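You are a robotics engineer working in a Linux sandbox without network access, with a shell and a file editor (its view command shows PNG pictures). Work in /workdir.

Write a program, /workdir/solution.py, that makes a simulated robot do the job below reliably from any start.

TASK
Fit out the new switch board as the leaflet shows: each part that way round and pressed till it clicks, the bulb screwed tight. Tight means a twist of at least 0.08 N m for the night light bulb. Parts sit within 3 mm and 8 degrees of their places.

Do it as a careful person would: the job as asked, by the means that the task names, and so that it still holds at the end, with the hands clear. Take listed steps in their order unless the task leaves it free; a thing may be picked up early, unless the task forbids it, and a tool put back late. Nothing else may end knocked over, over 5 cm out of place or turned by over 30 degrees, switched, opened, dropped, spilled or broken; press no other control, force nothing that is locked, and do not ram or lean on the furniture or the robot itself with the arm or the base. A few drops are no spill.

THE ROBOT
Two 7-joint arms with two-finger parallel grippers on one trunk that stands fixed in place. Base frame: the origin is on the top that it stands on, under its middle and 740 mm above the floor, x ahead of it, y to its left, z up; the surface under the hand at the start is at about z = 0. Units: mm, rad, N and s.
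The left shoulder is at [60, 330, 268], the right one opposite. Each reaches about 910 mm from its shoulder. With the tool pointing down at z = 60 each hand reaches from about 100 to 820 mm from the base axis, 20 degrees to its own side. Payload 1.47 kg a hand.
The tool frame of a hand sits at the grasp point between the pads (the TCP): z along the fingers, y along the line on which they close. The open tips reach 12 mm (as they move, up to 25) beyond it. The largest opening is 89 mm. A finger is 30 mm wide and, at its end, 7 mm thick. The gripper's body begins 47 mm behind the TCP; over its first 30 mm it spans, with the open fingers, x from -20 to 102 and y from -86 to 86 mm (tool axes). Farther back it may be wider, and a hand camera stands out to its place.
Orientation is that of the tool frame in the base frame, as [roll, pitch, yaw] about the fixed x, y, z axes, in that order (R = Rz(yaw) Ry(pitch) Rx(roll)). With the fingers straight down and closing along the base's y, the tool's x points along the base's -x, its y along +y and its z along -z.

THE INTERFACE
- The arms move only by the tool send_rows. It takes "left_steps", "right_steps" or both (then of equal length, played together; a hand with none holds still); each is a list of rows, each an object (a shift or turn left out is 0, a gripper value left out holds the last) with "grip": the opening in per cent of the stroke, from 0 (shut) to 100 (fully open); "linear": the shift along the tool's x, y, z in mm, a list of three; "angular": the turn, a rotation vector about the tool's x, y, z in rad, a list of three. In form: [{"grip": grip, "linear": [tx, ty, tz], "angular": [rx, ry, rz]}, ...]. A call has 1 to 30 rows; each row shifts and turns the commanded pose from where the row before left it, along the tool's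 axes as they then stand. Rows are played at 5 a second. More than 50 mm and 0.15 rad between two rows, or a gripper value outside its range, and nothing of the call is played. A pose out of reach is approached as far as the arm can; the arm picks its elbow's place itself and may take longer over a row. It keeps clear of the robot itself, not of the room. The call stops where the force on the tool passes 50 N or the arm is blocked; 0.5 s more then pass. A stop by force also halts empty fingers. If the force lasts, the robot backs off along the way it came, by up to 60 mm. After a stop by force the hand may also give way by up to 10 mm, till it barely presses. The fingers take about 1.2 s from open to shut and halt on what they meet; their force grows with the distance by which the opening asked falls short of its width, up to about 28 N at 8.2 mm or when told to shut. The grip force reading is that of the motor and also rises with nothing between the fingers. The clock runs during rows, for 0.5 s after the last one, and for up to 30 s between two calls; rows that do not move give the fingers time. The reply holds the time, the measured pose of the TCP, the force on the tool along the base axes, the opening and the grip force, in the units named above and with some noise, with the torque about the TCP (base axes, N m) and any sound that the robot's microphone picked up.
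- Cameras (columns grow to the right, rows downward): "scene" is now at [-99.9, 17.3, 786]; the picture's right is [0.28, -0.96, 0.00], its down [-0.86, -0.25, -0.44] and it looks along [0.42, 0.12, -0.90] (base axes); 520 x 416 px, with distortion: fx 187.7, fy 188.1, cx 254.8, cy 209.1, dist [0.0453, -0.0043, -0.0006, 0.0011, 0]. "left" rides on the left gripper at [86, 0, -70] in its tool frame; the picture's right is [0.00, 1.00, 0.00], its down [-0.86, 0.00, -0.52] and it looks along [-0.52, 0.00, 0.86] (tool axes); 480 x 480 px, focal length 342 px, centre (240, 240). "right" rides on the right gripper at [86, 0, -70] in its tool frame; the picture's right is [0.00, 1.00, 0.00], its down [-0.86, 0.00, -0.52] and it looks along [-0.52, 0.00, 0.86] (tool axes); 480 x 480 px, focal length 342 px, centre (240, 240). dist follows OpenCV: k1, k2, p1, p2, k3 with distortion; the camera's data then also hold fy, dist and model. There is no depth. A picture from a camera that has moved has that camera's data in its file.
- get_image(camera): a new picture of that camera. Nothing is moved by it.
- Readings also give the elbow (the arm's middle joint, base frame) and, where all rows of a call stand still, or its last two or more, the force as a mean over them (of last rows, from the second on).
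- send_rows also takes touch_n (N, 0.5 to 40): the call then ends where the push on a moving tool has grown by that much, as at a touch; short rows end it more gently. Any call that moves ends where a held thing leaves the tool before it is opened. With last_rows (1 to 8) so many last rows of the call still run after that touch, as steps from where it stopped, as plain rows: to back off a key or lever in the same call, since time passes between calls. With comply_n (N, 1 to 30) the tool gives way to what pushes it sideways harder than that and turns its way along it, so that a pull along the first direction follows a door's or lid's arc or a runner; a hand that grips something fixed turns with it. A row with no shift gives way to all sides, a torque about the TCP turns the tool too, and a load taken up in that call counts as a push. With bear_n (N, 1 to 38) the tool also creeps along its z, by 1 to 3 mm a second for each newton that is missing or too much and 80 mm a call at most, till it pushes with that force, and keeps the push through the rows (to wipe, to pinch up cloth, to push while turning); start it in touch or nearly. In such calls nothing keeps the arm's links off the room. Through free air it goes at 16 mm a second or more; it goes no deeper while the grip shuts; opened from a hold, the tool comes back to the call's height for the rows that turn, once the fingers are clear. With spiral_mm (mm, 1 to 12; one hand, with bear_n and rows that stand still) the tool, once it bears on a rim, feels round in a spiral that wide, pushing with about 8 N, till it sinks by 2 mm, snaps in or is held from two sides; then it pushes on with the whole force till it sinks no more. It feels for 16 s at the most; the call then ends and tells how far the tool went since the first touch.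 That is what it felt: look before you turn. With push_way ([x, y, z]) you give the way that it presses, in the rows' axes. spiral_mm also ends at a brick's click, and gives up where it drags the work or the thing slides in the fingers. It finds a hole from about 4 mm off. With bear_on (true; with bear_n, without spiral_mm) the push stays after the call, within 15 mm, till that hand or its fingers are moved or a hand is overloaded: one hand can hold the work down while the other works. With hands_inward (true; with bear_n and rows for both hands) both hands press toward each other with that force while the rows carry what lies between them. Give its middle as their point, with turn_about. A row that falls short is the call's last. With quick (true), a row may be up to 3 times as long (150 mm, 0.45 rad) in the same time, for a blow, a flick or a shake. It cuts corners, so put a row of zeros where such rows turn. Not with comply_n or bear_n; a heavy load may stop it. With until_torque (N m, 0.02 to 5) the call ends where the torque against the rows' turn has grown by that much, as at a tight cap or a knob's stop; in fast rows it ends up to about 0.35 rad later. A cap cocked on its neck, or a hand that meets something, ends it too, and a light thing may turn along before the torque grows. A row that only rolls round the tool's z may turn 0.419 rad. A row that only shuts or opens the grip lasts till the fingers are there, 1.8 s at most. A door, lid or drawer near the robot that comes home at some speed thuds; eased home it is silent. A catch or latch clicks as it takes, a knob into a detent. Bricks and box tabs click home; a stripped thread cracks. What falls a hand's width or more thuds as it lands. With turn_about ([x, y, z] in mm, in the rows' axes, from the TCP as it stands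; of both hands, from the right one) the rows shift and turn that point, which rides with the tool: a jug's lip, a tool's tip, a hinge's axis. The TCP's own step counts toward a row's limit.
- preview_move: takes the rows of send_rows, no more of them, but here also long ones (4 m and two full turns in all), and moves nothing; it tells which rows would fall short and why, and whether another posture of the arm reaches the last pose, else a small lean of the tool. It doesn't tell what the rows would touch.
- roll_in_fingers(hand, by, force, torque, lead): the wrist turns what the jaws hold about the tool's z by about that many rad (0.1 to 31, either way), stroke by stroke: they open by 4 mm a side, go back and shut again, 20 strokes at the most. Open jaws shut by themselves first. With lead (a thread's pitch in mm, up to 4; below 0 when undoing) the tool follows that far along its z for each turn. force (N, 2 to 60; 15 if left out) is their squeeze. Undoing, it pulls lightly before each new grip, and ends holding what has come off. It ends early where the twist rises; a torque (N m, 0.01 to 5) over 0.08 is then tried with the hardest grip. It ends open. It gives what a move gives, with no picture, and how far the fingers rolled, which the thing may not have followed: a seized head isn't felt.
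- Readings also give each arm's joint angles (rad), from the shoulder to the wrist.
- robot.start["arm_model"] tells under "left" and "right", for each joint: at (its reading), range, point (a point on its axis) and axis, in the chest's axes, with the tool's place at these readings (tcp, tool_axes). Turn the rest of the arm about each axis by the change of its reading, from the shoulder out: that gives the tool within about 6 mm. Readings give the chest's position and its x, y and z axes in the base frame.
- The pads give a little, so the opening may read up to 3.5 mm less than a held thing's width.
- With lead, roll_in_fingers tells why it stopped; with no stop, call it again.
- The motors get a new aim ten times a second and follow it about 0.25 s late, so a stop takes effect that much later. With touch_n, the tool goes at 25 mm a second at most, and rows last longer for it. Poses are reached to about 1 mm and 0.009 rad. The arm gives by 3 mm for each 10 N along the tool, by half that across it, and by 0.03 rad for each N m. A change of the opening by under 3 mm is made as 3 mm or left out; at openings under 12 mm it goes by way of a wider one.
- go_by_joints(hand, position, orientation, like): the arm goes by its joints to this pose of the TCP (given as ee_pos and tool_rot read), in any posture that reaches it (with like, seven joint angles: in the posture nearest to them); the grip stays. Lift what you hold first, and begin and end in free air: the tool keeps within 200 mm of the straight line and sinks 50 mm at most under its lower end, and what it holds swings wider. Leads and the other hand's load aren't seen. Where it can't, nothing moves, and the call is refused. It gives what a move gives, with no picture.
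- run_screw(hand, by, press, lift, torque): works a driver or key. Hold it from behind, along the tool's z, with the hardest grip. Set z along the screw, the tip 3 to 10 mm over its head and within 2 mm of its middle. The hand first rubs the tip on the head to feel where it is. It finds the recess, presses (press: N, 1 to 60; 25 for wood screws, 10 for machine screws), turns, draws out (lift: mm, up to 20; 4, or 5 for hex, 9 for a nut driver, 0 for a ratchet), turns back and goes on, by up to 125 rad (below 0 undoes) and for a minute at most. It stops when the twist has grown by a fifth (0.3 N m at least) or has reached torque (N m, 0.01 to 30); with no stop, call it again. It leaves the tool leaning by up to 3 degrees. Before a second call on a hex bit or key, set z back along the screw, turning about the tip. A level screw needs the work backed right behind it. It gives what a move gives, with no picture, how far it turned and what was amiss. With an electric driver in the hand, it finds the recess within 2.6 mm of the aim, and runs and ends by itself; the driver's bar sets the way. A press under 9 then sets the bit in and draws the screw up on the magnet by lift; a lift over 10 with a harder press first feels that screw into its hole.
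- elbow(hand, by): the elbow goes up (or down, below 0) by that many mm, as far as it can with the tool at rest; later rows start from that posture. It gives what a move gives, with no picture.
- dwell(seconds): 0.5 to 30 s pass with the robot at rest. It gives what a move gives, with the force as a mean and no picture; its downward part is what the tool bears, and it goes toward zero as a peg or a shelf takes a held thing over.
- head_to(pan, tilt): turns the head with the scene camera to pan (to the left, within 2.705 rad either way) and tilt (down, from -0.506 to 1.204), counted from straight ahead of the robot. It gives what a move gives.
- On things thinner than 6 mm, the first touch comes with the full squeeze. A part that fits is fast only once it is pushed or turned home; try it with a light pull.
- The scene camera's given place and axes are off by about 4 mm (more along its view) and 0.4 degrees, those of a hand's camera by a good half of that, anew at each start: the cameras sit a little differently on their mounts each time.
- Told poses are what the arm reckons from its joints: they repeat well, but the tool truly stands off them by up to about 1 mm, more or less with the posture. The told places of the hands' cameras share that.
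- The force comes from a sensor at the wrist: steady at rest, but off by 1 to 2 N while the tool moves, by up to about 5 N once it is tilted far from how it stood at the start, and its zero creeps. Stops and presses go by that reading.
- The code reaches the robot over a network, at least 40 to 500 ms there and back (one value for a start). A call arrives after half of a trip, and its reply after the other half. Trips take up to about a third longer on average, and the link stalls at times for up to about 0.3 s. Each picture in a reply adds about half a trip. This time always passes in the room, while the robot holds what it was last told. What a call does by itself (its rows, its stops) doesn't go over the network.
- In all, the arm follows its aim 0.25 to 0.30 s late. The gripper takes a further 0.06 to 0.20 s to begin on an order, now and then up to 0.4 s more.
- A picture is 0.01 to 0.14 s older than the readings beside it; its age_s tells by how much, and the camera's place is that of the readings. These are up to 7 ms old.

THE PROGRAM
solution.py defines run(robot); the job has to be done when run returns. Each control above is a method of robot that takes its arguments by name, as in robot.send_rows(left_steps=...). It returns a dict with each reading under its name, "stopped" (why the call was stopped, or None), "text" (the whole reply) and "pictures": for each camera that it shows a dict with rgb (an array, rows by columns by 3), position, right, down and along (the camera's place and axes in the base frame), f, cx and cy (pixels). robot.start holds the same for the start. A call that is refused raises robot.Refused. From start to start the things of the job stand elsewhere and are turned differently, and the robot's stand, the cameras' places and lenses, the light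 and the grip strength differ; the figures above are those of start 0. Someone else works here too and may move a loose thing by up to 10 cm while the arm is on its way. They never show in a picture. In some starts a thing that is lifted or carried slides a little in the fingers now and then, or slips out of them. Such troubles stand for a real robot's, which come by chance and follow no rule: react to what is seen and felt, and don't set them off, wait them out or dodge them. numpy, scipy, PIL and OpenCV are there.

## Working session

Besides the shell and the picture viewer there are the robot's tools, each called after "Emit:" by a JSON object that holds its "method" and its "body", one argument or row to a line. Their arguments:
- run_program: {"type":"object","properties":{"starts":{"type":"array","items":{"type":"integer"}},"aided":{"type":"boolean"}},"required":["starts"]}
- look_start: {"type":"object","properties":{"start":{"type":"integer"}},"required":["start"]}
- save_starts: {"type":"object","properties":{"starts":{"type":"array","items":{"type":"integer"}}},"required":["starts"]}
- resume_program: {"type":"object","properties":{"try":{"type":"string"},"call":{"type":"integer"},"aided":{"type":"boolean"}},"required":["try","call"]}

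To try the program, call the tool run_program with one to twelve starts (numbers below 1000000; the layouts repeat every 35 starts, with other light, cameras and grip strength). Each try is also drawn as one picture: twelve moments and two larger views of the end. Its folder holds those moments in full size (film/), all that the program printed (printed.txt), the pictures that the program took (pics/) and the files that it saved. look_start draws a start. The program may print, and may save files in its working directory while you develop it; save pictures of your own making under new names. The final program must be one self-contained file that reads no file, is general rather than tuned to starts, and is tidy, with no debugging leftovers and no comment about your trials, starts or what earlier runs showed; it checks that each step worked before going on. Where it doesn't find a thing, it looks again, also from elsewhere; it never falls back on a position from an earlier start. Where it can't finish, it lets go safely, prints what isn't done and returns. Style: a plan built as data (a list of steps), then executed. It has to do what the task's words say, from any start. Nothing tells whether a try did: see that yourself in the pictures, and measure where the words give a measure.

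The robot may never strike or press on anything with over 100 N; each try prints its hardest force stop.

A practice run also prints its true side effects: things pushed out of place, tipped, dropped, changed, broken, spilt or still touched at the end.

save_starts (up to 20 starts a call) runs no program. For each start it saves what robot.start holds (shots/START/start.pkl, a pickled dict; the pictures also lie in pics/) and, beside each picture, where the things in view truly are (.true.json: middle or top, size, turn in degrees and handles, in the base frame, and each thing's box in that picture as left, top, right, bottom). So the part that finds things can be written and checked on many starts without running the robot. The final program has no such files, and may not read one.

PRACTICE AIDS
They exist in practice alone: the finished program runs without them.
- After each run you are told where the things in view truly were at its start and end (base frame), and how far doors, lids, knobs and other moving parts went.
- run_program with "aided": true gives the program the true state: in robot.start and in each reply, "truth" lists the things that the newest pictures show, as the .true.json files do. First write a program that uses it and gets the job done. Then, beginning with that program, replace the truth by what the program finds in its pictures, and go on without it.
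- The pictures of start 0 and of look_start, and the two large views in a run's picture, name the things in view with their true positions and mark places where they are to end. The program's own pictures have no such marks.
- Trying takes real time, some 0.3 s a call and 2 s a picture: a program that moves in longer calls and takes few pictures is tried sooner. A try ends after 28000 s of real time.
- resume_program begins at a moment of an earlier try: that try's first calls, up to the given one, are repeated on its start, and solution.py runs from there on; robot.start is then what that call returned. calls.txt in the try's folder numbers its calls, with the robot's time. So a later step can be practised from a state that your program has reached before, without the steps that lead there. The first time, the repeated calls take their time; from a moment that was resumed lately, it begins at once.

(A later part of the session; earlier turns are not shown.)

```bash
cd /workdir; wc -l src/*.py; cat src/a_*.py src/b_*.py
```

```text
   95 src/a_head.py
  317 src/b_shapes.py
  300 src/c_vision.py
  109 src/d_arm.py
  101 src/e_room.py
  265 src/f_hand.py
  112 src/g_grips.py
  160 src/h_seeing.py
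  183 src/i_scout.py
  266 src/j_fitter.py
   55 src/k_plan.py
 1963 total
"""Fit out the switch board as its leaflet shows.

The job is the list PLAN at the end of this file. Things are found by fitting models of their
shapes to the pictures of the hand cameras; grips and arm postures are chosen against a model of
the room; every part is pressed home by feel and then checked by eye.

Lengths are in mm, angles in rad, forces in N. A pose is a 4 x 4 matrix.
"""
import functools
import itertools
import math
from dataclasses import dataclass, field

import cv2
import numpy as np
from scipy import ndimage
from scipy.spatial import ConvexHull
from scipy.spatial.transform import Rotation


# ---------------------------------------------------------------------------- poses

X, Y, Z = np.eye(3)


class Trouble(Exception):
    """A step did not come out as it should."""


def unit(v):
    v = np.asarray(v, float)
    return v / np.maximum(np.linalg.norm(v, axis=-1, keepdims=True), 1e-9)


def shift(x=0.0, y=0.0, z=0.0):
    T = np.eye(4)
    T[:3, 3] = x, y, z
    return T


def turn(vector):
    T = np.eye(4)
    T[:3, :3] = cv2.Rodrigues(np.asarray(vector, float))[0]
    return T


def axes(y, z, origin=(0, 0, 0)):
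    """The pose with this z axis whose y axis is nearest to the given one."""
    z = unit(z)
    y = unit(y - z * np.dot(y, z))
    T = shift(*origin)
    T[:3, :3] = np.column_stack([np.cross(y, z), y, z])
    return T


def inverse(T):
    out = np.eye(4)
    out[:3, :3] = T[:3, :3].T
    out[:3, 3] = -T[:3, 3] @ T[:3, :3]
    return out


def carry(T, points):
    return np.asarray(points, float) @ T[:3, :3].T + T[:3, 3]


def nudge(twist):
    """The pose of a shift and a rotation vector, six numbers in all."""
    return shift(*twist[:3]) @ turn(twist[3:6])


def about(point, vector):
    """A turn about a point."""
    return shift(*point) @ turn(vector) @ shift(*-np.asarray(point))


def levelled(T, point):
    """The pose without its tilt; the given point of its own frame stays where it is."""
    return shift(*carry(T, point)) @ turn(Z * math.atan2(T[1, 0], T[0, 0])) @ shift(*-np.asarray(point))


def rotation_vector(T):
    return Rotation.from_matrix(T[..., :3, :3]).as_rotvec()


def gap(A, B):
    """Distance and angle between two poses."""
    cosine = (np.sum(A[:3, :3] * B[:3, :3]) - 1) / 2
    return float(np.linalg.norm(A[:3, 3] - B[:3, 3])), math.acos(np.clip(cosine, -1, 1))


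def heading(angle):
    return np.array([math.cos(angle), math.sin(angle), 0.0])


# ---------------------------------------------------------------------------- shapes

COLOURS = ("any", "white", "white side", "grey", "grey side", "black", "black side",
           "red", "brown", "brass", "blue", "beige", "spot")


def oblong(width, length, z, x=0.0, y=0.0):
    return np.array([[x + i * width / 2, y + j * length / 2, z]
                     for i, j in ((-1, -1), (1, -1), (1, 1), (-1, 1))])


def ring(radius, z, x=0.0, y=0.0, corners=20):
    return np.array([[x, y, z] + radius * heading(2 * np.pi * k / corners) for k in range(corners)])


def slab(width, length, low, high, x=0.0, y=0.0, foot=0.0, top=0.0):
    """Corners of a box whose lower and upper rims may be chamfered."""
    levels = ((foot, low), (0, low + foot), (0, high - top), (top, high))
    return np.vstack([oblong(width - 2 * cut, length - 2 * cut, z, x, y) for cut, z in levels])


def lathe(profile, x=0.0, y=0.0, corners=20):
    return np.vstack([ring(radius, z, x, y, corners) for radius, z in profile])


def along(a, b, pitch):
    """Points spread over a line, its direction, and the length that each point stands for."""
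    length = np.linalg.norm(b - a)
    count = max(1, round(length / pitch))
    return a + (b - a) * ((np.arange(count) + 0.5) / count)[:, None], unit(b - a), length / count


class Shape:
    """Convex solids with flat marks on them, sampled along their edges and over their faces."""

    def __init__(self, solids, marks=(), pitch=3.0):
        solids = [(colour, np.unique(points, axis=0)) for colour, points in solids]
        self.patches = solids + list(marks)
        hulls = [ConvexHull(points) for _, points in solids]
        planes = [np.unique(hull.equations.round(4), axis=0) for hull in hulls]
        self.planes = np.vstack(planes)
        self.first_planes = np.cumsum([0] + [len(p) for p in planes[:-1]])
        self.corners = np.vstack([hull.points for hull in hulls])
        self.middle = (self.corners.min(0) + self.corners.max(0)) / 2
        self.half = self.corners.max(0) - self.middle
        self.radius = np.linalg.norm(self.corners - self.middle, axis=1).max()
        self.lows = np.array([hull.min_bound for hull in hulls])
        self.highs = np.array([hull.max_bound for hull in hulls])
        marks = [(colour, p, unit(np.cross(p[1] - p[0], p[2] - p[1]))) for colour, p in marks]
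        self._sample_edges(hulls, marks, pitch)
        self._sample_faces([colour for colour, _ in solids], hulls, marks, 2.2 * pitch)

    def _sample_edges(self, hulls, marks, pitch):
        lines = [(a, b, normal, normal) for _, polygon, normal in marks
                 for a, b in zip(polygon, np.roll(polygon, -1, 0))]
        for hull in hulls:
            normals = hull.equations[:, :3]
            for (i, k), j in np.ndenumerate(hull.neighbors):
                if i < j and normals[i] @ normals[j] < 0.9999:
                    lines.append((*hull.points[np.delete(hull.simplices[i], k)], normals[i], normals[j]))
        samples = []
        for a, b, one, other in lines:
            points, way, length = along(a, b, pitch)
            samples += [(point, way, length, one, other) for point in points]
        self.edge, self.way, self.length, self.one, self.other = map(np.array, zip(*samples))
        bend = np.sum(self.one * self.other, 1)
        self.drawn = bend > 0.99995
        self.rounded = (bend > 0.78) & ~self.drawn

    def _sample_faces(self, colours, hulls, marks, pitch):
        samples = []
        for colour, hull in zip(colours, hulls):
            a, b, c = hull.points[hull.simplices].transpose(1, 0, 2)
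            areas = np.cumsum(np.linalg.norm(np.cross(b - a, c - a), axis=1)) / 2
            k = np.arange(max(12, int(areas[-1] / pitch ** 2))) + 0.5
            face = np.searchsorted(areas, k / len(k) * areas[-1])
            u, v = np.sqrt(k * 0.7549 % 1)[:, None], (k * 0.5698 % 1)[:, None]
            points = a[face] * (1 - u) + u * (b[face] * (1 - v) + c[face] * v)
            bare = np.ones(len(k), bool)
            for _, polygon, normal in marks:
                inward = np.cross(normal, unit(np.roll(polygon, -1, 0) - polygon))
                inside = (np.einsum("nki,ki->nk", points[:, None] - polygon, inward) > -1).all(1)
                bare &= ~(inside & (abs((points - polygon[0]) @ normal) < 0.5))
            samples += [(p, n, areas[-1] / len(k), COLOURS.index(colour))
                        for p, n in zip(points[bare], hull.equations[face[bare], :3])]
        for colour, polygon, normal in marks:
            area = np.cross(polygon, np.roll(polygon, -1, 0)).sum(0) @ normal / 2
            points = (polygon[::max(1, len(polygon) // 4)] + 2 * polygon.mean(0)) / 3
            samples += [(p, normal, area / len(points), COLOURS.index(colour)) for p in points]
        self.face, self.normal, self.area, self.colour = map(np.array, zip(*samples))

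    def distance(self, points):
        """How far the points lie outside the solids, at the least."""
        to_planes = np.maximum.reduceat(points @ self.planes[:, :3].T + self.planes[:, 3], self.first_planes, 1)
        to_boxes = np.linalg.norm(points[:, None] - np.clip(points[:, None], self.lows, self.highs), axis=-1)
        return np.where(to_boxes > 0, np.maximum(to_planes, to_boxes), to_planes).min(1)

    def hides(self, points, eye, grow):
        """Which points cannot be seen from the eye for the solids, grown by so much."""
        normals, offsets = self.planes[:, :3], self.planes[:, 3] - grow
        at_point, at_eye = points @ normals.T + offsets, normals @ eye + offsets
        slope = at_point - at_eye
        crossing = at_point / np.where(slope == 0, 1e-9, slope)
        enter = np.maximum.reduceat(np.where(slope >= 0, crossing, 0), self.first_planes, 1)
        leave = np.minimum.reduceat(np.where(slope < 0, crossing, 1), self.first_planes, 1)
        return (np.maximum(enter, 0) < np.minimum(leave, 1)).any(1)

    def edges_seen(self, eye):
        """Indices of the edge samples that show from the eye, and how much each of them counts."""
        sight = eye - self.edge
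        one, other = np.sum(sight * self.one, 1) > 0, np.sum(sight * self.other, 1) > 0
        outline = one != other
        seen = np.flatnonzero(outline | (one & ~self.rounded))
        seen = seen[~self.hides(self.edge[seen], eye, -0.3)]
        return seen, self.length[seen] * np.where(outline | self.drawn, 1.0, 0.4)[seen]

    def faces_seen(self, eye):
        """Indices of the face samples that show from the eye, and their apparent areas."""
        facing = np.sum(unit(eye - self.face) * self.normal, 1)
        seen = np.flatnonzero(facing > 0.1)
        seen = seen[~self.hides(self.face[seen], eye, -0.3)]
        return seen, self.area[seen] * facing[seen]


class Outline:
    """Lines that always show; they stand in for a Shape where only edges are fitted."""

    def __init__(self, lines):
        samples = [(point, way) for points, way, _ in (along(a, b, 1.0) for a, b in lines) for point in points]
        self.edge, self.way = map(np.array, zip(*samples))
        self.middle = self.edge.mean(0)

    def edges_seen(self, _eye):
        return np.arange(len(self.edge)), np.ones(len(self.edge))


UPRIGHT = np.eye(4)
ON_SIDE = turn(-Y * np.pi / 2)
ON_OTHER_SIDE = turn(Y * np.pi / 2)
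ON_END = turn(X * np.pi / 2)
ON_OTHER_END = turn(-X * np.pi / 2)
UPSIDE_DOWN = turn(Y * np.pi)


@dataclass(eq=False)
class Kind:
    """A sort of thing. Its axes are those of the board once it is fitted."""
    name: str
    shape: Shape
    rests: tuple = (UPRIGHT,)       # the ways in which it usually lies
    odd_rests: tuple = ()           # other ways in which it can lie
    repeats: int = 1                # it looks the same so many times in a turn about z; 0: round
    body: tuple = ()                # where it may be gripped: width, length, lowest and highest z
    is_round: bool = False
    entry: float = 10.0             # how deep it goes into its seat
    push: float = 30.0              # how hard it may be pushed while it is gripped
    press: tuple = ()               # for a press with the finger tips: where, their line, their opening


def socket_marks():
    return [("spot", ring(2.8, 30, x, y, 8)) for x in (-9.5, 9.5) for y in (-4, 4)]


def dial_marks():
    dots = zip((40, 0, -40, -140, 180, 140), (0.8, 1.0, 1.2, 1.4, 1.6, 1.8))
    pointer = np.array([[-3.8, 17.6, 30], [0, 13.5, 30], [3.8, 17.6, 30]])
    return [("red", pointer)] + [("spot", ring(radius, 30, *18 * heading(np.radians(angle))[:2], 6))
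                                 for angle, radius in dots]


def on_rocker(points):
    return points + np.outer(32.5 + 0.1 * points[:, 1], Z)


def on_leaflet(points):
    return carry(shift(0, -97, 4) @ turn(X * np.radians(60)), points)


BOARD_TOP = 20.0
POCKET_FLOOR = 10.0
BACK_ROW, FRONT_ROW = 37.5, -42.5
MODULE_WIDTHS = {-85: 24, -43: 24, 12: 46, 78: 46}

BOARD = Kind("board", Shape(
    [("beige", slab(250, 165, 0, BOARD_TOP)),
     ("black", lathe([(19, 20), (19, 22)], 78, BACK_ROW)),
     ("black", lathe([(14, 22), (14, 38)], 78, BACK_ROW))]
    + [("white", slab(24, 54, BOARD_TOP, 34, x, BACK_ROW)) for x in (-33, 14)]
    + [("beige", slab(22, 24, 0, 3, x)) for x in (-136, 136)],
    [("spot", oblong(34.8, 56.8, BOARD_TOP, -88, BACK_ROW)), ("any", ring(6.3, 38, 78, BACK_ROW, 12))]
    + [("spot", oblong(width + 0.8, 40.8, BOARD_TOP, x, FRONT_ROW)) for x, width in MODULE_WIDTHS.items()]
    + [("spot", oblong(6.4, 6.4, 34, x, BACK_ROW + y)) for x in (-33, 14) for y in (-14, 14)],
    pitch=6.0))
LEAFLET = Kind("leaflet", Shape(
    [("any", np.vstack([on_leaflet(oblong(420, 300, 0, 0, 150)), oblong(420, 192, 0)]))],
    [("any", on_leaflet(oblong(400, 87, 0, 0, 137.5))), ("any", on_leaflet(oblong(200, 174, 0, 0, 181))),
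     ("beige", on_leaflet(oblong(103, 39, 0, 101, 59))), ("brown", on_leaflet(oblong(95, 24, 0, 101, 28))),
     ("beige", on_leaflet(carry(shift(-99, 49) @ turn(-Z * 0.27), oblong(96, 52, 0)))),
     ("beige", on_leaflet(carry(shift(-151, 224) @ turn(-Z * 0.27), oblong(78, 42, 0))))],
    pitch=15.0))
BLOCK = Kind("parts block", Shape([("brown", slab(170, 80, 0, 24))], pitch=6.0), repeats=2)
BREAKER = Kind("circuit breaker", Shape(
    [("black", slab(34, 56, 0, 38, foot=2, top=2)), ("red", slab(12, 8, 38, 47, 0, -12))],
    [("white", oblong(28, 18, 38, 0, 14))]),
    rests=(ON_SIDE,), odd_rests=(UPRIGHT, ON_OTHER_SIDE, ON_END, ON_OTHER_END, turn(X * 2.86)),
    body=(34, 56, 0, 38), press=((0, 3, 38), Y, 0))
FUSE = Kind("fuse carrier", Shape(
    [("white", slab(20, 48, 0, 22, top=2.3))]
    + [("brass", lathe([(1.7, -12), (2.6, -10.5), (2.6, 0)], 0, y, 12)) for y in (-14, 14)],
    [("blue", oblong(6, 29, 22))]),
    rests=(ON_SIDE, UPRIGHT), odd_rests=(ON_END, UPSIDE_DOWN, turn(-Y * 2.16)), repeats=2,
    body=(20, 48, 0, 22), entry=12.0, press=((0, 0, 22), X, 0))
SWITCH = Kind("switch module", Shape(
    [("white", slab(24, 40, 0, 30, foot=2, top=1.5)),
     ("white", np.vstack([oblong(17, 30, 30), on_rocker(oblong(17, 30, 0))]))],
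    [("red", on_rocker(oblong(10, 4.5, 0, 0, 10.5)))]),
    rests=(ON_SIDE,), odd_rests=(UPRIGHT, ON_OTHER_SIDE, ON_END, ON_OTHER_END, UPSIDE_DOWN),
    body=(24, 40, 0, 30), press=((0, -7, 32.4), Y, 0))
SOCKET = Kind("socket module", Shape([("white", slab(46, 40, 0, 30, foot=2, top=1.5))], socket_marks()),
              odd_rests=(ON_SIDE, ON_END, UPSIDE_DOWN), repeats=2,
              body=(46, 40, 0, 30), press=((0, 0, 30), Y, 0))
FAN = Kind("fan speed module", Shape(
    [("grey", slab(46, 40, 0, 30, foot=2, top=1.5)),
     ("any", lathe([(3, 30), (3, 40), (2.2, 41)], corners=12))],
    dial_marks()),
    odd_rests=(ON_SIDE, ON_OTHER_SIDE, ON_END, ON_OTHER_END), body=(46, 40, 0, 30), press=((0, 0, 30), Y, 16))
FRAME = Kind("face frame", Shape(
    [("brown", slab(226, 56, 0, 15))],
    [("any", oblong(width + 1.2, 41.2, 15, x)) for x, width in MODULE_WIDTHS.items()], pitch=5.0),
    odd_rests=(ON_END, ON_OTHER_END), body=(226, 56, 0, 15), entry=18.0, press=((-21, 0, 15), X, 0))
KNOB = Kind("fan speed knob", Shape(
    [("black", lathe([(12.7, 0), (12, 16), (11, 17)]))], [("white", oblong(3, 9.5, 17, 0, 6.2))]),
    odd_rests=(ON_SIDE, UPSIDE_DOWN), body=(25, 25, 0, 17), is_round=True, push=16.0,
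    press=((0, 0, 17), Y, 0))
BULB = Kind("night light bulb", Shape(
    [("red", lathe([(6.5, 15), (11, 26), (12, 36), (9.3, 46), (2.6, 56)], corners=16)),
     ("any", lathe([(4, 0), (5.7, 2), (5.7, 15)], corners=12))]),
    rests=(turn(-Y * 1.605), UPRIGHT), repeats=0, body=(24, 24, 26, 44), is_round=True, entry=3.0, push=4.0)
PARTS = (BREAKER, FUSE, SWITCH, SOCKET, FAN, FRAME, KNOB, BULB)


@dataclass(eq=False)
class Thing:
    kind: Kind
    pose: np.ndarray
    zoom: float = 0.0               # pixels to the mm of the best look at it
    match: float = 0.0              # how well it matched then, up to 1
    seat: np.ndarray = None         # its pose on the board, once it has been set in

    @property
    def middle(self):
        return carry(self.pose, self.kind.shape.middle)

    def hides(self, points, eye, grow=1.0):
        back = inverse(self.pose)
        return self.kind.shape.hides(carry(back, points), carry(back, eye), grow)


def lying(kind, rest, place, yaw, floor=0.0):
    """The pose of a thing that lies in the given way with its middle over a place."""
    T = turn(Z * yaw) @ rest
    middle = carry(T, kind.shape.middle)
    return shift(place[0] - middle[0], place[1] - middle[1], floor - carry(T, kind.shape.corners)[:, 2].min()) @ T


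# ---------------------------------------------------------------------------- the gripper's shape

STROKE = 88.8
PAD_WIDTH, PAD_LENGTH, PAD_THICKNESS = 31.0, 40.0, 6.4
CAMERA = axes(-X, (-0.5172, 0, 0.8559), (85.7, 0, -69.75))      # where it is meant to sit on the tool


def tip_reach(opening):
    """How far the finger tips reach beyond the TCP; the fingers swing on 55 mm links."""
    return math.sqrt(55 ** 2 - (opening / 2 - 9) ** 2) - 29.8


def fingers(opening):
    """The fingers as the hand's own camera sees them."""
    tip, solids = tip_reach(opening), []
    for side in (-1, 1):
        inner = side * opening / 2
        solids += [slab(PAD_WIDTH, PAD_THICKNESS, tip - PAD_LENGTH, tip, 0, inner + side * PAD_THICKNESS / 2),
                   slab(17, 7, tip - PAD_LENGTH, tip - 8, 0, inner + side * 9.5),
                   np.vstack([oblong(30, 16, tip - PAD_LENGTH, 0, inner + side * 10),
                              oblong(30, 38, tip - 72, 0, inner * 0.6 + side * 32)])]
    return Kind("fingers", Shape([("any", points) for points in solids], pitch=40.0))


def finger_outline(opening):
    """The edges of the fingers that stand out against the background."""
    lines = np.array([[(15.45, 2.2, -1.17), (15.45, 5.6, -1.17)], [(16.95, 6.46, -2), (17.0, 6.46, -14)],
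                      [(10.95, 0, -1.0), (-10.05, 0, -1.08)], [(-14.22, 0, -4.1), (-14.12, 0, -30.1)],
                      [(10.5, 12.21, -13), (10.56, 12.21, -30)]]) + (0, opening / 2, tip_reach(opening))
    return Outline([line * (1, side, 1) for side in (-1, 1) for line in lines])


def hand_balls(opening):
    """Balls (x, y, z, radius) that fill the hand, in the tool's frame; the pads come first."""
    tip, half, r = tip_reach(opening), opening / 2, PAD_THICKNESS / 2
    balls = []
    for side in (-1, 1):
        balls += [(x, side * (half + r), tip - back, r)
                  for x in np.linspace(r - PAD_WIDTH / 2, PAD_WIDTH / 2 - r, 7)
                  for back in np.linspace(r, PAD_LENGTH - r, 8) if abs(x) > 12 or back < 9]
    for side in (-1, 1):
        balls += [(x, side * (half + 9), tip - back, 4.3) for x in (-4.5, 4.5) for back in range(13, 41, 6)]
        balls += [(x, side * (half + 11), tip - 47, 7) for x in (-8, 0, 8)]
        balls += [(0, side * (half + out), tip - back, 11) for out, back in ((24, 60), (36, 72))]
    balls += [(x, y, -60, 14) for x in (-10, 10) for y in range(-40, 41, 16)]
    balls += [(0, y, z, radius) for y in (-25, 0, 25) for z, radius in ((-82, 30), (-108, 34), (-135, 38))]
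    balls += [(-48, y, z, 11) for y in (-7, 7) for z in (-92, -109)]
    balls += [(x, y, z, 9) for y in (-6, 6) for x, z in ((85, -81), (94, -75), (100, -85), (90, -90))]
    balls += [(70, 0, -100, 9), (52, 0, -112, 9), (0, 0, -170, 45), (0, 0, -215, 42), (0, 0, -255, 42)]
    return np.array(balls, float)
```

```bash
cd /workdir; cat src/c_*.py src/d_*.py
```

```text
# ---------------------------------------------------------------------------- pictures

def told_camera(picture):
    return axes(np.array(picture["down"]), picture["along"], picture["position"])


def blur(image, sigma):
    return cv2.GaussianBlur(image, (0, 0), sigma)


def grown(mask, margin):
    """The mask with so many pixels added all round, or taken away if the number is negative."""
    kernel = cv2.getStructuringElement(cv2.MORPH_ELLIPSE, (2 * abs(margin) + 1,) * 2)
    return (cv2.dilate if margin > 0 else cv2.erode)(mask.astype(np.uint8), kernel) > 0


def ramp(value, no, yes):
    """-1 where the value says no, 1 where it says yes."""
    return np.clip(2 * (value - no) / (yes - no) - 1, -1, 1)


class View:
    """A picture with its camera, worked up into maps of edges and colours."""

    def __init__(self, picture, pose):
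        self.rgb = np.ascontiguousarray(picture["rgb"], np.uint8)
        self.pose = pose
        self.focal = np.array([picture["f"], picture.get("fy", picture["f"])])
        self.centre = np.array([picture["cx"], picture["cy"]]) - 0.5
        self.bulge = picture["dist"][:2] if picture.get("dist") is not None else None
        self.size = np.array(self.rgb.shape[1::-1])
        self.free = np.zeros(self.rgb.shape[:2], bool)      # where the robot is not in the way
        self.free[3:-9, 3:-3] = True
        self.screens = []                                   # things close to the lens
        self.light = blur((self.rgb.astype(np.float32) / 255) ** 2.2, 0.6)
        self.log = np.log(blur(self.rgb.astype(np.float32), 0.8) + 14)
        dx, dy = (cv2.Sobel(self.log, cv2.CV_32F, *order, scale=1 / 8) for order in ((1, 0), (0, 1)))
        xx, yy, xy = ((a * b) @ np.full(3, 1 / 3, np.float32) for a, b in ((dx, dx), (dy, dy), (dx, dy)))
        self.contrast = np.sqrt(xx + yy)
        self.faint = max(0.022, 3 * float(np.median(self.contrast[::3, ::3])))
        self._grain = {0: np.dstack([xx - yy, 2 * xy]) / (xx + yy + self.faint ** 2)[..., None]}
        self.colours = None

    @property
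    def eye(self):
        return self.pose[:3, 3]

    def zoom(self, point):
        return self.focal[0] / max(np.linalg.norm(point - self.eye), 1.0)

    def project(self, local):
        """Pixels of points given in the camera's frame."""
        flat = local[..., :2] / np.maximum(local[..., 2:], 1.0)
        if self.bulge is not None:
            r2 = np.minimum(np.sum(flat ** 2, -1, keepdims=True), 4.0)
            flat = flat * (1 + self.bulge[0] * r2 + self.bulge[1] * r2 ** 2)
        return flat * self.focal + self.centre

    def pixels(self, points):
        return self.project((points - self.eye) @ self.pose[:3, :3])

    def index(self, pixels):
        """Flat indices of pixels; those outside the picture fall on its rim, which is never free."""
        u = np.clip(pixels[..., 0] + 0.5, 0, self.size[0] - 1).astype(np.intp)
        v = np.clip(pixels[..., 1] + 0.5, 0, self.size[1] - 1).astype(np.intp)
        return v * self.size[0] + u

    def ground(self, pixels, z):
        """The points at height z that these pixels show."""
        flat = bent = (pixels - self.centre) / self.focal
        for _ in range(0 if self.bulge is None else 4):
            r2 = np.sum(flat ** 2, -1, keepdims=True)
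            flat = bent / (1 + self.bulge[0] * r2 + self.bulge[1] * r2 ** 2)
        rays = flat @ self.pose[:3, :2].T + self.pose[:3, 2]
        return self.eye + rays * (z - self.eye[2]) / np.minimum(rays[..., 2:], -1e-3)

    def ground_map(self, z):
        return self.ground(np.dstack(np.meshgrid(*map(np.arange, self.size))), z)

    def unhidden(self, points, others=()):
        clear = np.ones(len(points), bool)
        for thing in (*self.screens, *others):
            sight, offset = unit(points - self.eye), thing.middle - self.eye
            near = offset @ offset - (sight @ offset) ** 2 < (thing.kind.shape.radius + 3) ** 2
            if near.any():
                clear[near] &= ~thing.hides(points[near], self.eye, 0.0 if thing in self.screens else 1.0)
        return clear

    def shows(self, points, others=()):
        return self.free.ravel()[self.index(self.pixels(points))] & self.unhidden(points, others)

    def cover(self, things, margin=0, colours=COLOURS):
        """The pixels that these things, or their patches of these colours, take up."""
        mask = np.zeros(self.free.shape, np.uint8)
        for thing in things:
            for colour, patch in thing.kind.shape.patches:
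                local = carry(inverse(self.pose) @ thing.pose, patch)
                ahead = local[:, 2] > 10
                if colour in colours and ahead.any():
                    a, b = local[ahead, None], local[None, ~ahead]
                    cuts = a + (b - a) * (a[..., 2:] - 10) / (a[..., 2:] - b[..., 2:])
                    pixels = self.project(np.vstack([local[ahead], cuts.reshape(-1, 3)]))
                    cv2.fillConvexPoly(mask, cv2.convexHull(pixels.round().astype(np.int32)), 1)
        return grown(mask, margin)

    def block_out(self, balls):
        """Mark the pixels that these balls take up as not free."""
        grid = np.dstack(np.meshgrid(*(np.arange(1.5, n, 4) for n in self.size)))
        rays = unit(self.ground(grid, self.eye[2] - 1) - self.eye).astype(np.float32)
        offsets = balls[:, :3] - self.eye
        limit = np.sqrt(np.maximum(np.sum(offsets ** 2, 1) - (balls[:, 3] + 10) ** 2, 1))
        hit = (rays @ offsets.T.astype(np.float32) > limit).any(-1).astype(np.uint8)
        self.free &= cv2.resize(hit, tuple(map(int, self.size))) == 0

    def grain(self, sigma):
        """The edges as vectors at twice their angle, smeared over so many pixels."""
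        level = round(2 * math.log2(max(sigma, 0.7) / 0.7))
        if level not in self._grain:
            sigma = 0.7 * 2 ** (level / 2)
            self._grain[level] = blur(self._grain[0], sigma) * math.hypot(1, sigma / 2.2)
        return self._grain[level].reshape(-1, 2)

    def sort_colours(self, bench, bench_colour):
        """Rate every pixel for each colour, as against the bare bench nearby."""
        red, green, blue = cv2.split(self.log - bench_colour.astype(np.float32))
        self.redness, self.yellowness = a, b = red - green, green - blue
        shade = (red + green + blue) / 3
        bare = (bench & (abs(shade) < 0.3) & (abs(a) < 0.05) & (abs(b) < 0.06))[::8, ::8].astype(np.float32)
        nearby = blur(shade[::8, ::8] * bare, 5) / (blur(bare, 5) + 0.02)
        self.shade = shade = shade - cv2.resize(nearby, tuple(map(int, self.size)))
        plain = np.minimum(ramp(abs(a), 0.16, 0.08), ramp(abs(b - 0.04), 0.24, 0.14))
        every = np.minimum.reduce
        maps = {
            "any": np.zeros_like(shade),
            "white": every([plain, ramp(shade, 0.1, 0.35)]),
            "white side": every([plain, ramp(shade, -0.8, -0.4),
                                 0.6 * np.maximum(ramp(b, 0, 0.07), ramp(shade, 0, 0.3))]),
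            "grey": every([plain, ramp(shade, 0.0, 0.18), ramp(b, 0.1, 0.03)]),
            "grey side": every([plain, ramp(shade, -1.0, -0.6), 0.3 * ramp(abs(shade), 0, 0.15)]),
            "black": every([plain, ramp(shade, 0.25, -0.4)]),
            "black side": every([plain, ramp(shade, -0.15, -0.55)]),
            "red": every([ramp(a, 0.05, 0.3), ramp(a - 2 * b, -0.15, 0.15)]),
            "brown": every([ramp(a, 0.1, 0.25), ramp(b, 0.03, 0.14), ramp(a, 0.9, 0.6)]),
            "brass": ramp(b, 0.05, 0.25),
            "blue": ramp(a + b, 0.0, -0.3),
            "beige": every([ramp(b, 0.1, 0.2), ramp(a - b, 0.05, -0.05), ramp(shade, -0.7, -0.3)]),
            "spot": ramp(shade - cv2.dilate(shade, np.ones((15, 15), np.uint8)), 0.0, -0.3),
        }
        maps["spot"] = np.maximum(maps["spot"], ramp(shade, 0.2, -0.3))
        self.colours = (np.array([maps[name] for name in COLOURS]) * self.free).reshape(len(COLOURS), -1)

    def colour(self, name):
        return self.colours[COLOURS.index(name)].reshape(self.free.shape)

    def find_edges(self, pixels, across, reach):
        """Offset and contrast of the likeliest edge on a short line through each pixel."""
        offsets = np.arange(-reach - 1, reach + 1.01, 0.5)
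        line = (pixels[:, None] + across[:, None] * offsets[:, None]).astype(np.float32)
        aside = (across[:, None, ::-1] * [1.2, -1.2]).astype(np.float32)
        light = sum(cv2.remap(self.light, line + k * aside, None, cv2.INTER_CUBIC,
                              borderMode=cv2.BORDER_REPLICATE) for k in (-1, 0, 1)) / 3
        slope = np.linalg.norm(light[:, 2:] - light[:, :-2], axis=-1)
        contrast = slope / (2.2 * np.linalg.norm(light[:, 1:-1], axis=-1) + 0.04)
        peak = (slope[:, 1:-1] >= slope[:, 2:]) & (slope[:, 1:-1] >= slope[:, :-2])
        merit = peak * np.sqrt(contrast[:, 1:-1]) * np.exp(-(offsets[2:-2] / reach) ** 2)
        row, k = np.arange(len(pixels)), merit.argmax(1) + 1
        before, at, after = slope[row, k - 1], slope[row, k], slope[row, k + 1]
        fine = np.clip(0.25 * (before - after) / (before - 2 * at + after - 1e-9), -0.5, 0.5)
        return offsets[k + 1] + fine, contrast[row, k] * peak[row, k - 1]


# ---------------------------------------------------------------------------- fitting shapes

TELLING = np.array([3.0 if name in ("red", "blue", "brass") else 1.0 for name in COLOURS])
SIDE_OF = np.array([COLOURS.index(name + " side") if name + " side" in COLOURS else k
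                    for k, name in enumerate(COLOURS)])


def edge_samples(view, shape, pose, others):
    """Points of the shape's edges that show, their normals in the picture, and their weights."""
    seen, weight = shape.edges_seen(carry(inverse(pose), view.eye))
    points = carry(pose, shape.edge[seen])
    step = view.pixels(points + shape.way[seen] @ pose[:3, :3].T) - view.pixels(points)
    weight = weight * np.minimum(np.linalg.norm(step, axis=1) / view.zoom(carry(pose, shape.middle)), 1)
    keep = view.unhidden(points, others)
    return points[keep], unit(step[keep, ::-1] * [1, -1]), weight[keep]


def face_samples(view, shape, pose, others):
    """Points of the shape's faces that show, their colours, and their weights."""
    seen, area = shape.faces_seen(carry(inverse(pose), view.eye))
    points, colour = carry(pose, shape.face[seen]), shape.colour[seen]
    weight = area / 8 * np.where(colour == shape.colour[0], 1, TELLING[colour]) * (colour > 0)
    colour = np.where(shape.normal[seen] @ pose[2, :3] < 0.6, SIDE_OF[colour], colour)
    keep = view.unhidden(points, others)
    return points[keep], colour[keep], weight[keep]


def scan(views, shape, poses, shifts, step, others=()):
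    """Try every pose at every shift; gives (score, pose) for the best shift of each, best first."""
    found = []
    shifts = shifts[:, None].astype(np.float32)
    for pose in poses:
        score = np.zeros(len(shifts))
        for view in views:
            points, across, weight = (a[::2] for a in edge_samples(view, shape, pose, others))
            index = view.index(view.pixels(points + shifts))
            wanted = np.column_stack([across[:, 0] ** 2 - across[:, 1] ** 2, 2 * across[:, 0] * across[:, 1]])
            grain = view.grain(0.6 * step * view.zoom(carry(pose, shape.middle)))[index]
            agree = grain[..., 0] * wanted[:, 0] + grain[..., 1] * wanted[:, 1]
            score += ((agree - 0.3) * view.free.ravel()[index]) @ weight * 2
            if view.colours is not None:
                points, colour, weight = face_samples(view, shape, pose, others)
                score += view.colours[colour, view.index(view.pixels(points + shifts))] @ weight
        best = score.argmax()
        found.append((score[best], shift(*shifts[best, 0]) @ pose))
    return sorted(found, key=lambda entry: -entry[0])


def disc(radius, step, a=X, b=Y):
    """Shifts on a grid within a circle in the plane of a and b."""
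    ticks = np.arange(-int(radius / step), int(radius / step) + 1) * step
    return np.array([u * a + v * b for u in ticks for v in ticks if math.hypot(u, v) <= radius + step / 2])


def adjust(views, shape, place, spread, reaches, others=()):
    """Fit unknowns, zero at first and about as large as spread, to the edges in the views.

    place(x, view) gives the poses of the shape and of the camera for the unknowns x.
    """
    spread = np.asarray(spread, float)
    x = np.zeros(len(spread))
    for reach in reaches:
        normal, right = np.eye(len(x)), -x
        for view in views:
            pose, view.pose = place(x * spread, view)
            points, across, weight = edge_samples(view, shape, pose, others)
            if len(points) < 4:
                continue
            pixels, own = view.pixels(points), carry(inverse(pose), points)
            offset, contrast = view.find_edges(pixels, across, reach)
            weight = weight / weight.max() * view.free.ravel()[view.index(pixels)]
            weight *= contrast ** 2 / (contrast ** 2 + (2 * view.faint) ** 2)
            weight *= 1 / (1 + (offset / (0.3 * reach)) ** 2) / (0.4 * reach) ** 2
            slopes = np.zeros((len(points), len(x)))
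            for k in np.flatnonzero(spread):
                moved, camera = place((x + 0.01 * np.eye(len(x))[k]) * spread, view)
                slopes[:, k] = np.sum((view.project(carry(inverse(camera) @ moved, own)) - pixels) * across, 1) / 0.01
            normal += slopes.T @ (slopes * weight[:, None])
            right = right + slopes.T @ (offset * weight)
        x = x + np.linalg.solve(normal, right)
    for view in views:
        view.pose = place(x * spread, view)[1]
    return x * spread


FLAT = (5, 5, 0, 0, 0, 0.2)                 # a thing that lies on a known surface
TUMBLED = (5, 5, 5, 0.2, 0.2, 0.2)
COARSE_TO_FINE = (5, 5, 3.5, 3.5, 2.5, 2, 1.5, 1.5)


def refine(views, shape, pose, spread, others=(), reaches=COARSE_TO_FINE, frame=UPRIGHT):
    """The pose that fits the edges, moved about the shape's middle along the axes of frame."""
    pivot = frame.copy()
    pivot[:3, 3] = carry(pose, shape.middle)
    rest = inverse(pivot) @ pose
    x = adjust(views, shape, lambda x, view: (pivot @ nudge(x) @ rest, view.pose), spread, reaches, others)
    return pivot @ nudge(x) @ rest


@dataclass
class Rating:
    score: float        # the weight of evidence
    edges: float        # the share of the edges that are there
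    colours: float      # how well the colours agree, -1 to 1
    shown: float        # the share of the shape that is in sight

    @property
    def match(self):
        return 0.65 * self.edges + 0.35 * self.colours


def rate(view, shape, pose, others=()):
    """How well the picture bears out that the shape is at this pose."""
    whole = shape.faces_seen(carry(inverse(pose), view.eye))[0]
    points, colour, area = face_samples(view, shape, pose, others)
    index = view.index(view.pixels(points))
    free = view.free.ravel()[index]
    colours, area = view.colours[colour, index] @ area, area @ free
    points, across, length = edge_samples(view, shape, pose, others)
    if len(points) < 4:
        return Rating(0.0, 0.0, 0.0, 0.0)
    pixels = view.pixels(points)
    length = length * view.free.ravel()[view.index(pixels)]
    offset, contrast = view.find_edges(pixels, across, 2.0)
    edges = (contrast ** 2 / (contrast ** 2 + view.faint ** 2) * np.exp(-(offset / 1.5) ** 2)) @ length
    return Rating(1.5 * (edges - 0.4 * length.sum()) + colours, edges / (length.sum() + 1), colours / (area + 1),
                  free.sum() / max(len(whole), 1))


# ---------------------------------------------------------------------------- arms

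# The links of the right arm with all joints at zero, from its shoulder:
# the joints before the link, the two ends of its axis, and its radius.
LINKS = (
    (0, (0, 0, -250), (0, 0, -70), 50), (1, (0, 0, 0), (0, 70, 0), 54),
    (2, (0, 75, 0), (0, 75, 105), 52), (2, (0, 40, 105), (0, 0, 105), 52),
    (3, (0, 0, 150), (0, 0, 200), 48), (3, (20, 0, 240), (52, 10, 293), 52),
    (4, (52, -30, 293), (52, -65, 293), 52), (4, (26, -65, 315), (-25, -65, 360), 50),
    (4, (-25, -10, 360), (-25, 0, 410), 50), (5, (-25, 0, 450), (-25, 0, 520), 46),
    (5, (-25, -45, 545), (-25, -60, 635), 42), (6, (-25, 0, 635), (-101, 0, 625), 44),
    (6, (-101, 0, 660), (-101, 0, 720), 44))
REACH = 915.0


class Arm:
    """The kinematics of one arm. Postures may come in batches."""

    def __init__(self, model, chest):
        undone, twists, self.points, self.axes = np.eye(4), [], [], []
        for point, axis, angle in zip(carry(chest, model["point"]), unit(model["axis"]), model["at"]):
            axis = chest[:3, :3] @ axis
            self.points.append(carry(undone, point))
            self.axes.append(undone[:3, :3] @ axis)
            undone = undone @ about(point, -axis * angle)
            twist = np.zeros((4, 4))
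            twist[:3, :3] = np.cross(np.eye(3), self.axes[-1])
            twist[:3, 3] = -twist[:3, :3] @ self.points[-1]
            twists.append(twist)
        self.points, self.axes, self.twists = np.array(self.points), np.array(self.axes), np.array(twists)
        self.home = undone @ chest @ axes(np.array(model["tool_axes"][1]), model["tool_axes"][2], model["tcp"])
        self.low, self.high = np.array(model["range"]).T
        self.shoulder = self.points[0]
        mirror = np.array([1, np.sign(self.axes[0, 2]), 1])
        balls = [(link, *self.shoulder + mirror * point, radius) for link, a, b, radius in LINKS
                 for point in np.linspace(a, b, 2 + int(math.dist(a, b) / 45))]
        self.link = np.array(balls)[:, 0].astype(int)
        self.link_balls = np.array(balls)[:, 1:]

    def frames(self, posture):
        """How each link has moved from where it is with all joints at zero."""
        angle = np.asarray(posture)[..., None, None]
        steps = np.eye(4) + np.sin(angle) * self.twists + (1 - np.cos(angle)) * (self.twists @ self.twists)
        frames = [np.broadcast_to(np.eye(4), steps[..., 0, :, :].shape)]
        for k in range(7):
            frames.append(frames[-1] @ steps[..., k, :, :])
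        return np.stack(frames, -3)

    def tool(self, posture):
        return self.frames(posture)[..., 7, :, :] @ self.home

    def balls(self, posture):
        frames = self.frames(posture)[..., self.link, :3, :]
        centres = (frames[..., :3] @ self.link_balls[:, :3, None])[..., 0] + frames[..., 3]
        return np.concatenate([centres, np.broadcast_to(self.link_balls[:, 3:], centres[..., :1].shape)], -1)

    def jacobian(self, postures):
        """The tool's poses and how they change with the joints, with lengths in units of 300 mm."""
        frames = self.frames(postures)
        tool = frames[:, 7] @ self.home
        axis = (frames[:, :7, :3, :3] @ self.axes[..., None])[..., 0]
        point = (frames[:, :7, :3, :3] @ self.points[..., None])[..., 0] + frames[:, :7, :3, 3]
        return tool, np.concatenate([np.cross(axis, tool[:, None, :3, 3] - point) / 300, axis], -1).swapaxes(1, 2)

    def solve(self, poses, seeds, rounds=25):
        """Postures near the seeds that reach the poses, and which of them truly do."""
        postures = np.array(seeds, float)
        for _ in range(rounds):
            tool, jacobian = self.jacobian(postures)
            miss = np.hstack([(poses[..., :3, 3] - tool[:, :3, 3]) / 300,
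                              rotation_vector(poses[..., :3, :3] @ tool[:, :3, :3].swapaxes(1, 2))])
            size = np.linalg.norm(miss, axis=1)
            if size.max() < 1e-4:
                break
            square = jacobian @ jacobian.swapaxes(1, 2) + (1e-4 + 0.05 * size ** 2)[:, None, None] * np.eye(6)
            step = (jacobian.swapaxes(1, 2) @ np.linalg.solve(square, miss[..., None]))[..., 0]
            postures = np.clip(postures + np.clip(step, -0.8, 0.8), self.low, self.high)
        return postures, size < 2e-3

    def strain(self, postures):
        """How awkward the postures are: near a limit or a singularity, or with the elbow low."""
        slack = np.minimum(postures - self.low, self.high - postures)
        deftness = np.linalg.svd(self.jacobian(postures)[1], compute_uv=False)[:, -1]
        frames = self.frames(postures)
        elbow, wrist = (frames[:, k, :3] @ np.append(self.points[k], 1) - self.shoulder for k in (3, 5))
        line = unit(wrist)
        out, up = (unit(v - line * np.sum(v * line, 1, keepdims=True)) for v in (elbow, Z))
        swivel = np.arccos(np.clip(np.sum(out * up, 1), -1, 1))
        return (4 * np.sum(np.maximum(1 - slack / 0.45, 0) ** 2, 1) + 6 * np.maximum(1 - deftness / 0.25, 0) ** 2
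                + 0.5 * swivel ** 2 + np.maximum(abs(postures[:, 2]) - 1.6, 0))

    def postures(self, pose):
        """The distinct postures that reach a pose, with their strain, the easiest first."""
        offset = carry(pose, (0, 0, -200)) - self.shoulder
        bearing = math.atan2(offset[1], offset[0]) * self.axes[0, 2]
        seeds = [(bearing - 0.6 * swing, 0.2, swing, 1.6, roll, bend, spin)
                 for swing in (-1.2, -0.5, 0, 0.5, 1.2) for spin in (-1.9, 0, 1.9)
                 for roll, bend in ((0, 1.2), (1.6, 1.0), (-1.6, 1.0), (0, -0.7))]
        postures, reached = self.solve(pose, np.clip(seeds, self.low, self.high))
        postures = postures[reached & (np.minimum(postures - self.low, self.high - postures).min(1) > 0.08)]
        if not len(postures):
            return postures, np.zeros(0)
        strain, kept = self.strain(postures), []
        for k in np.argsort(strain):
            if all(abs(postures[k] - postures[j]).max() > 0.2 for j in kept):
                kept.append(k)
        return postures[kept], strain[kept]
```

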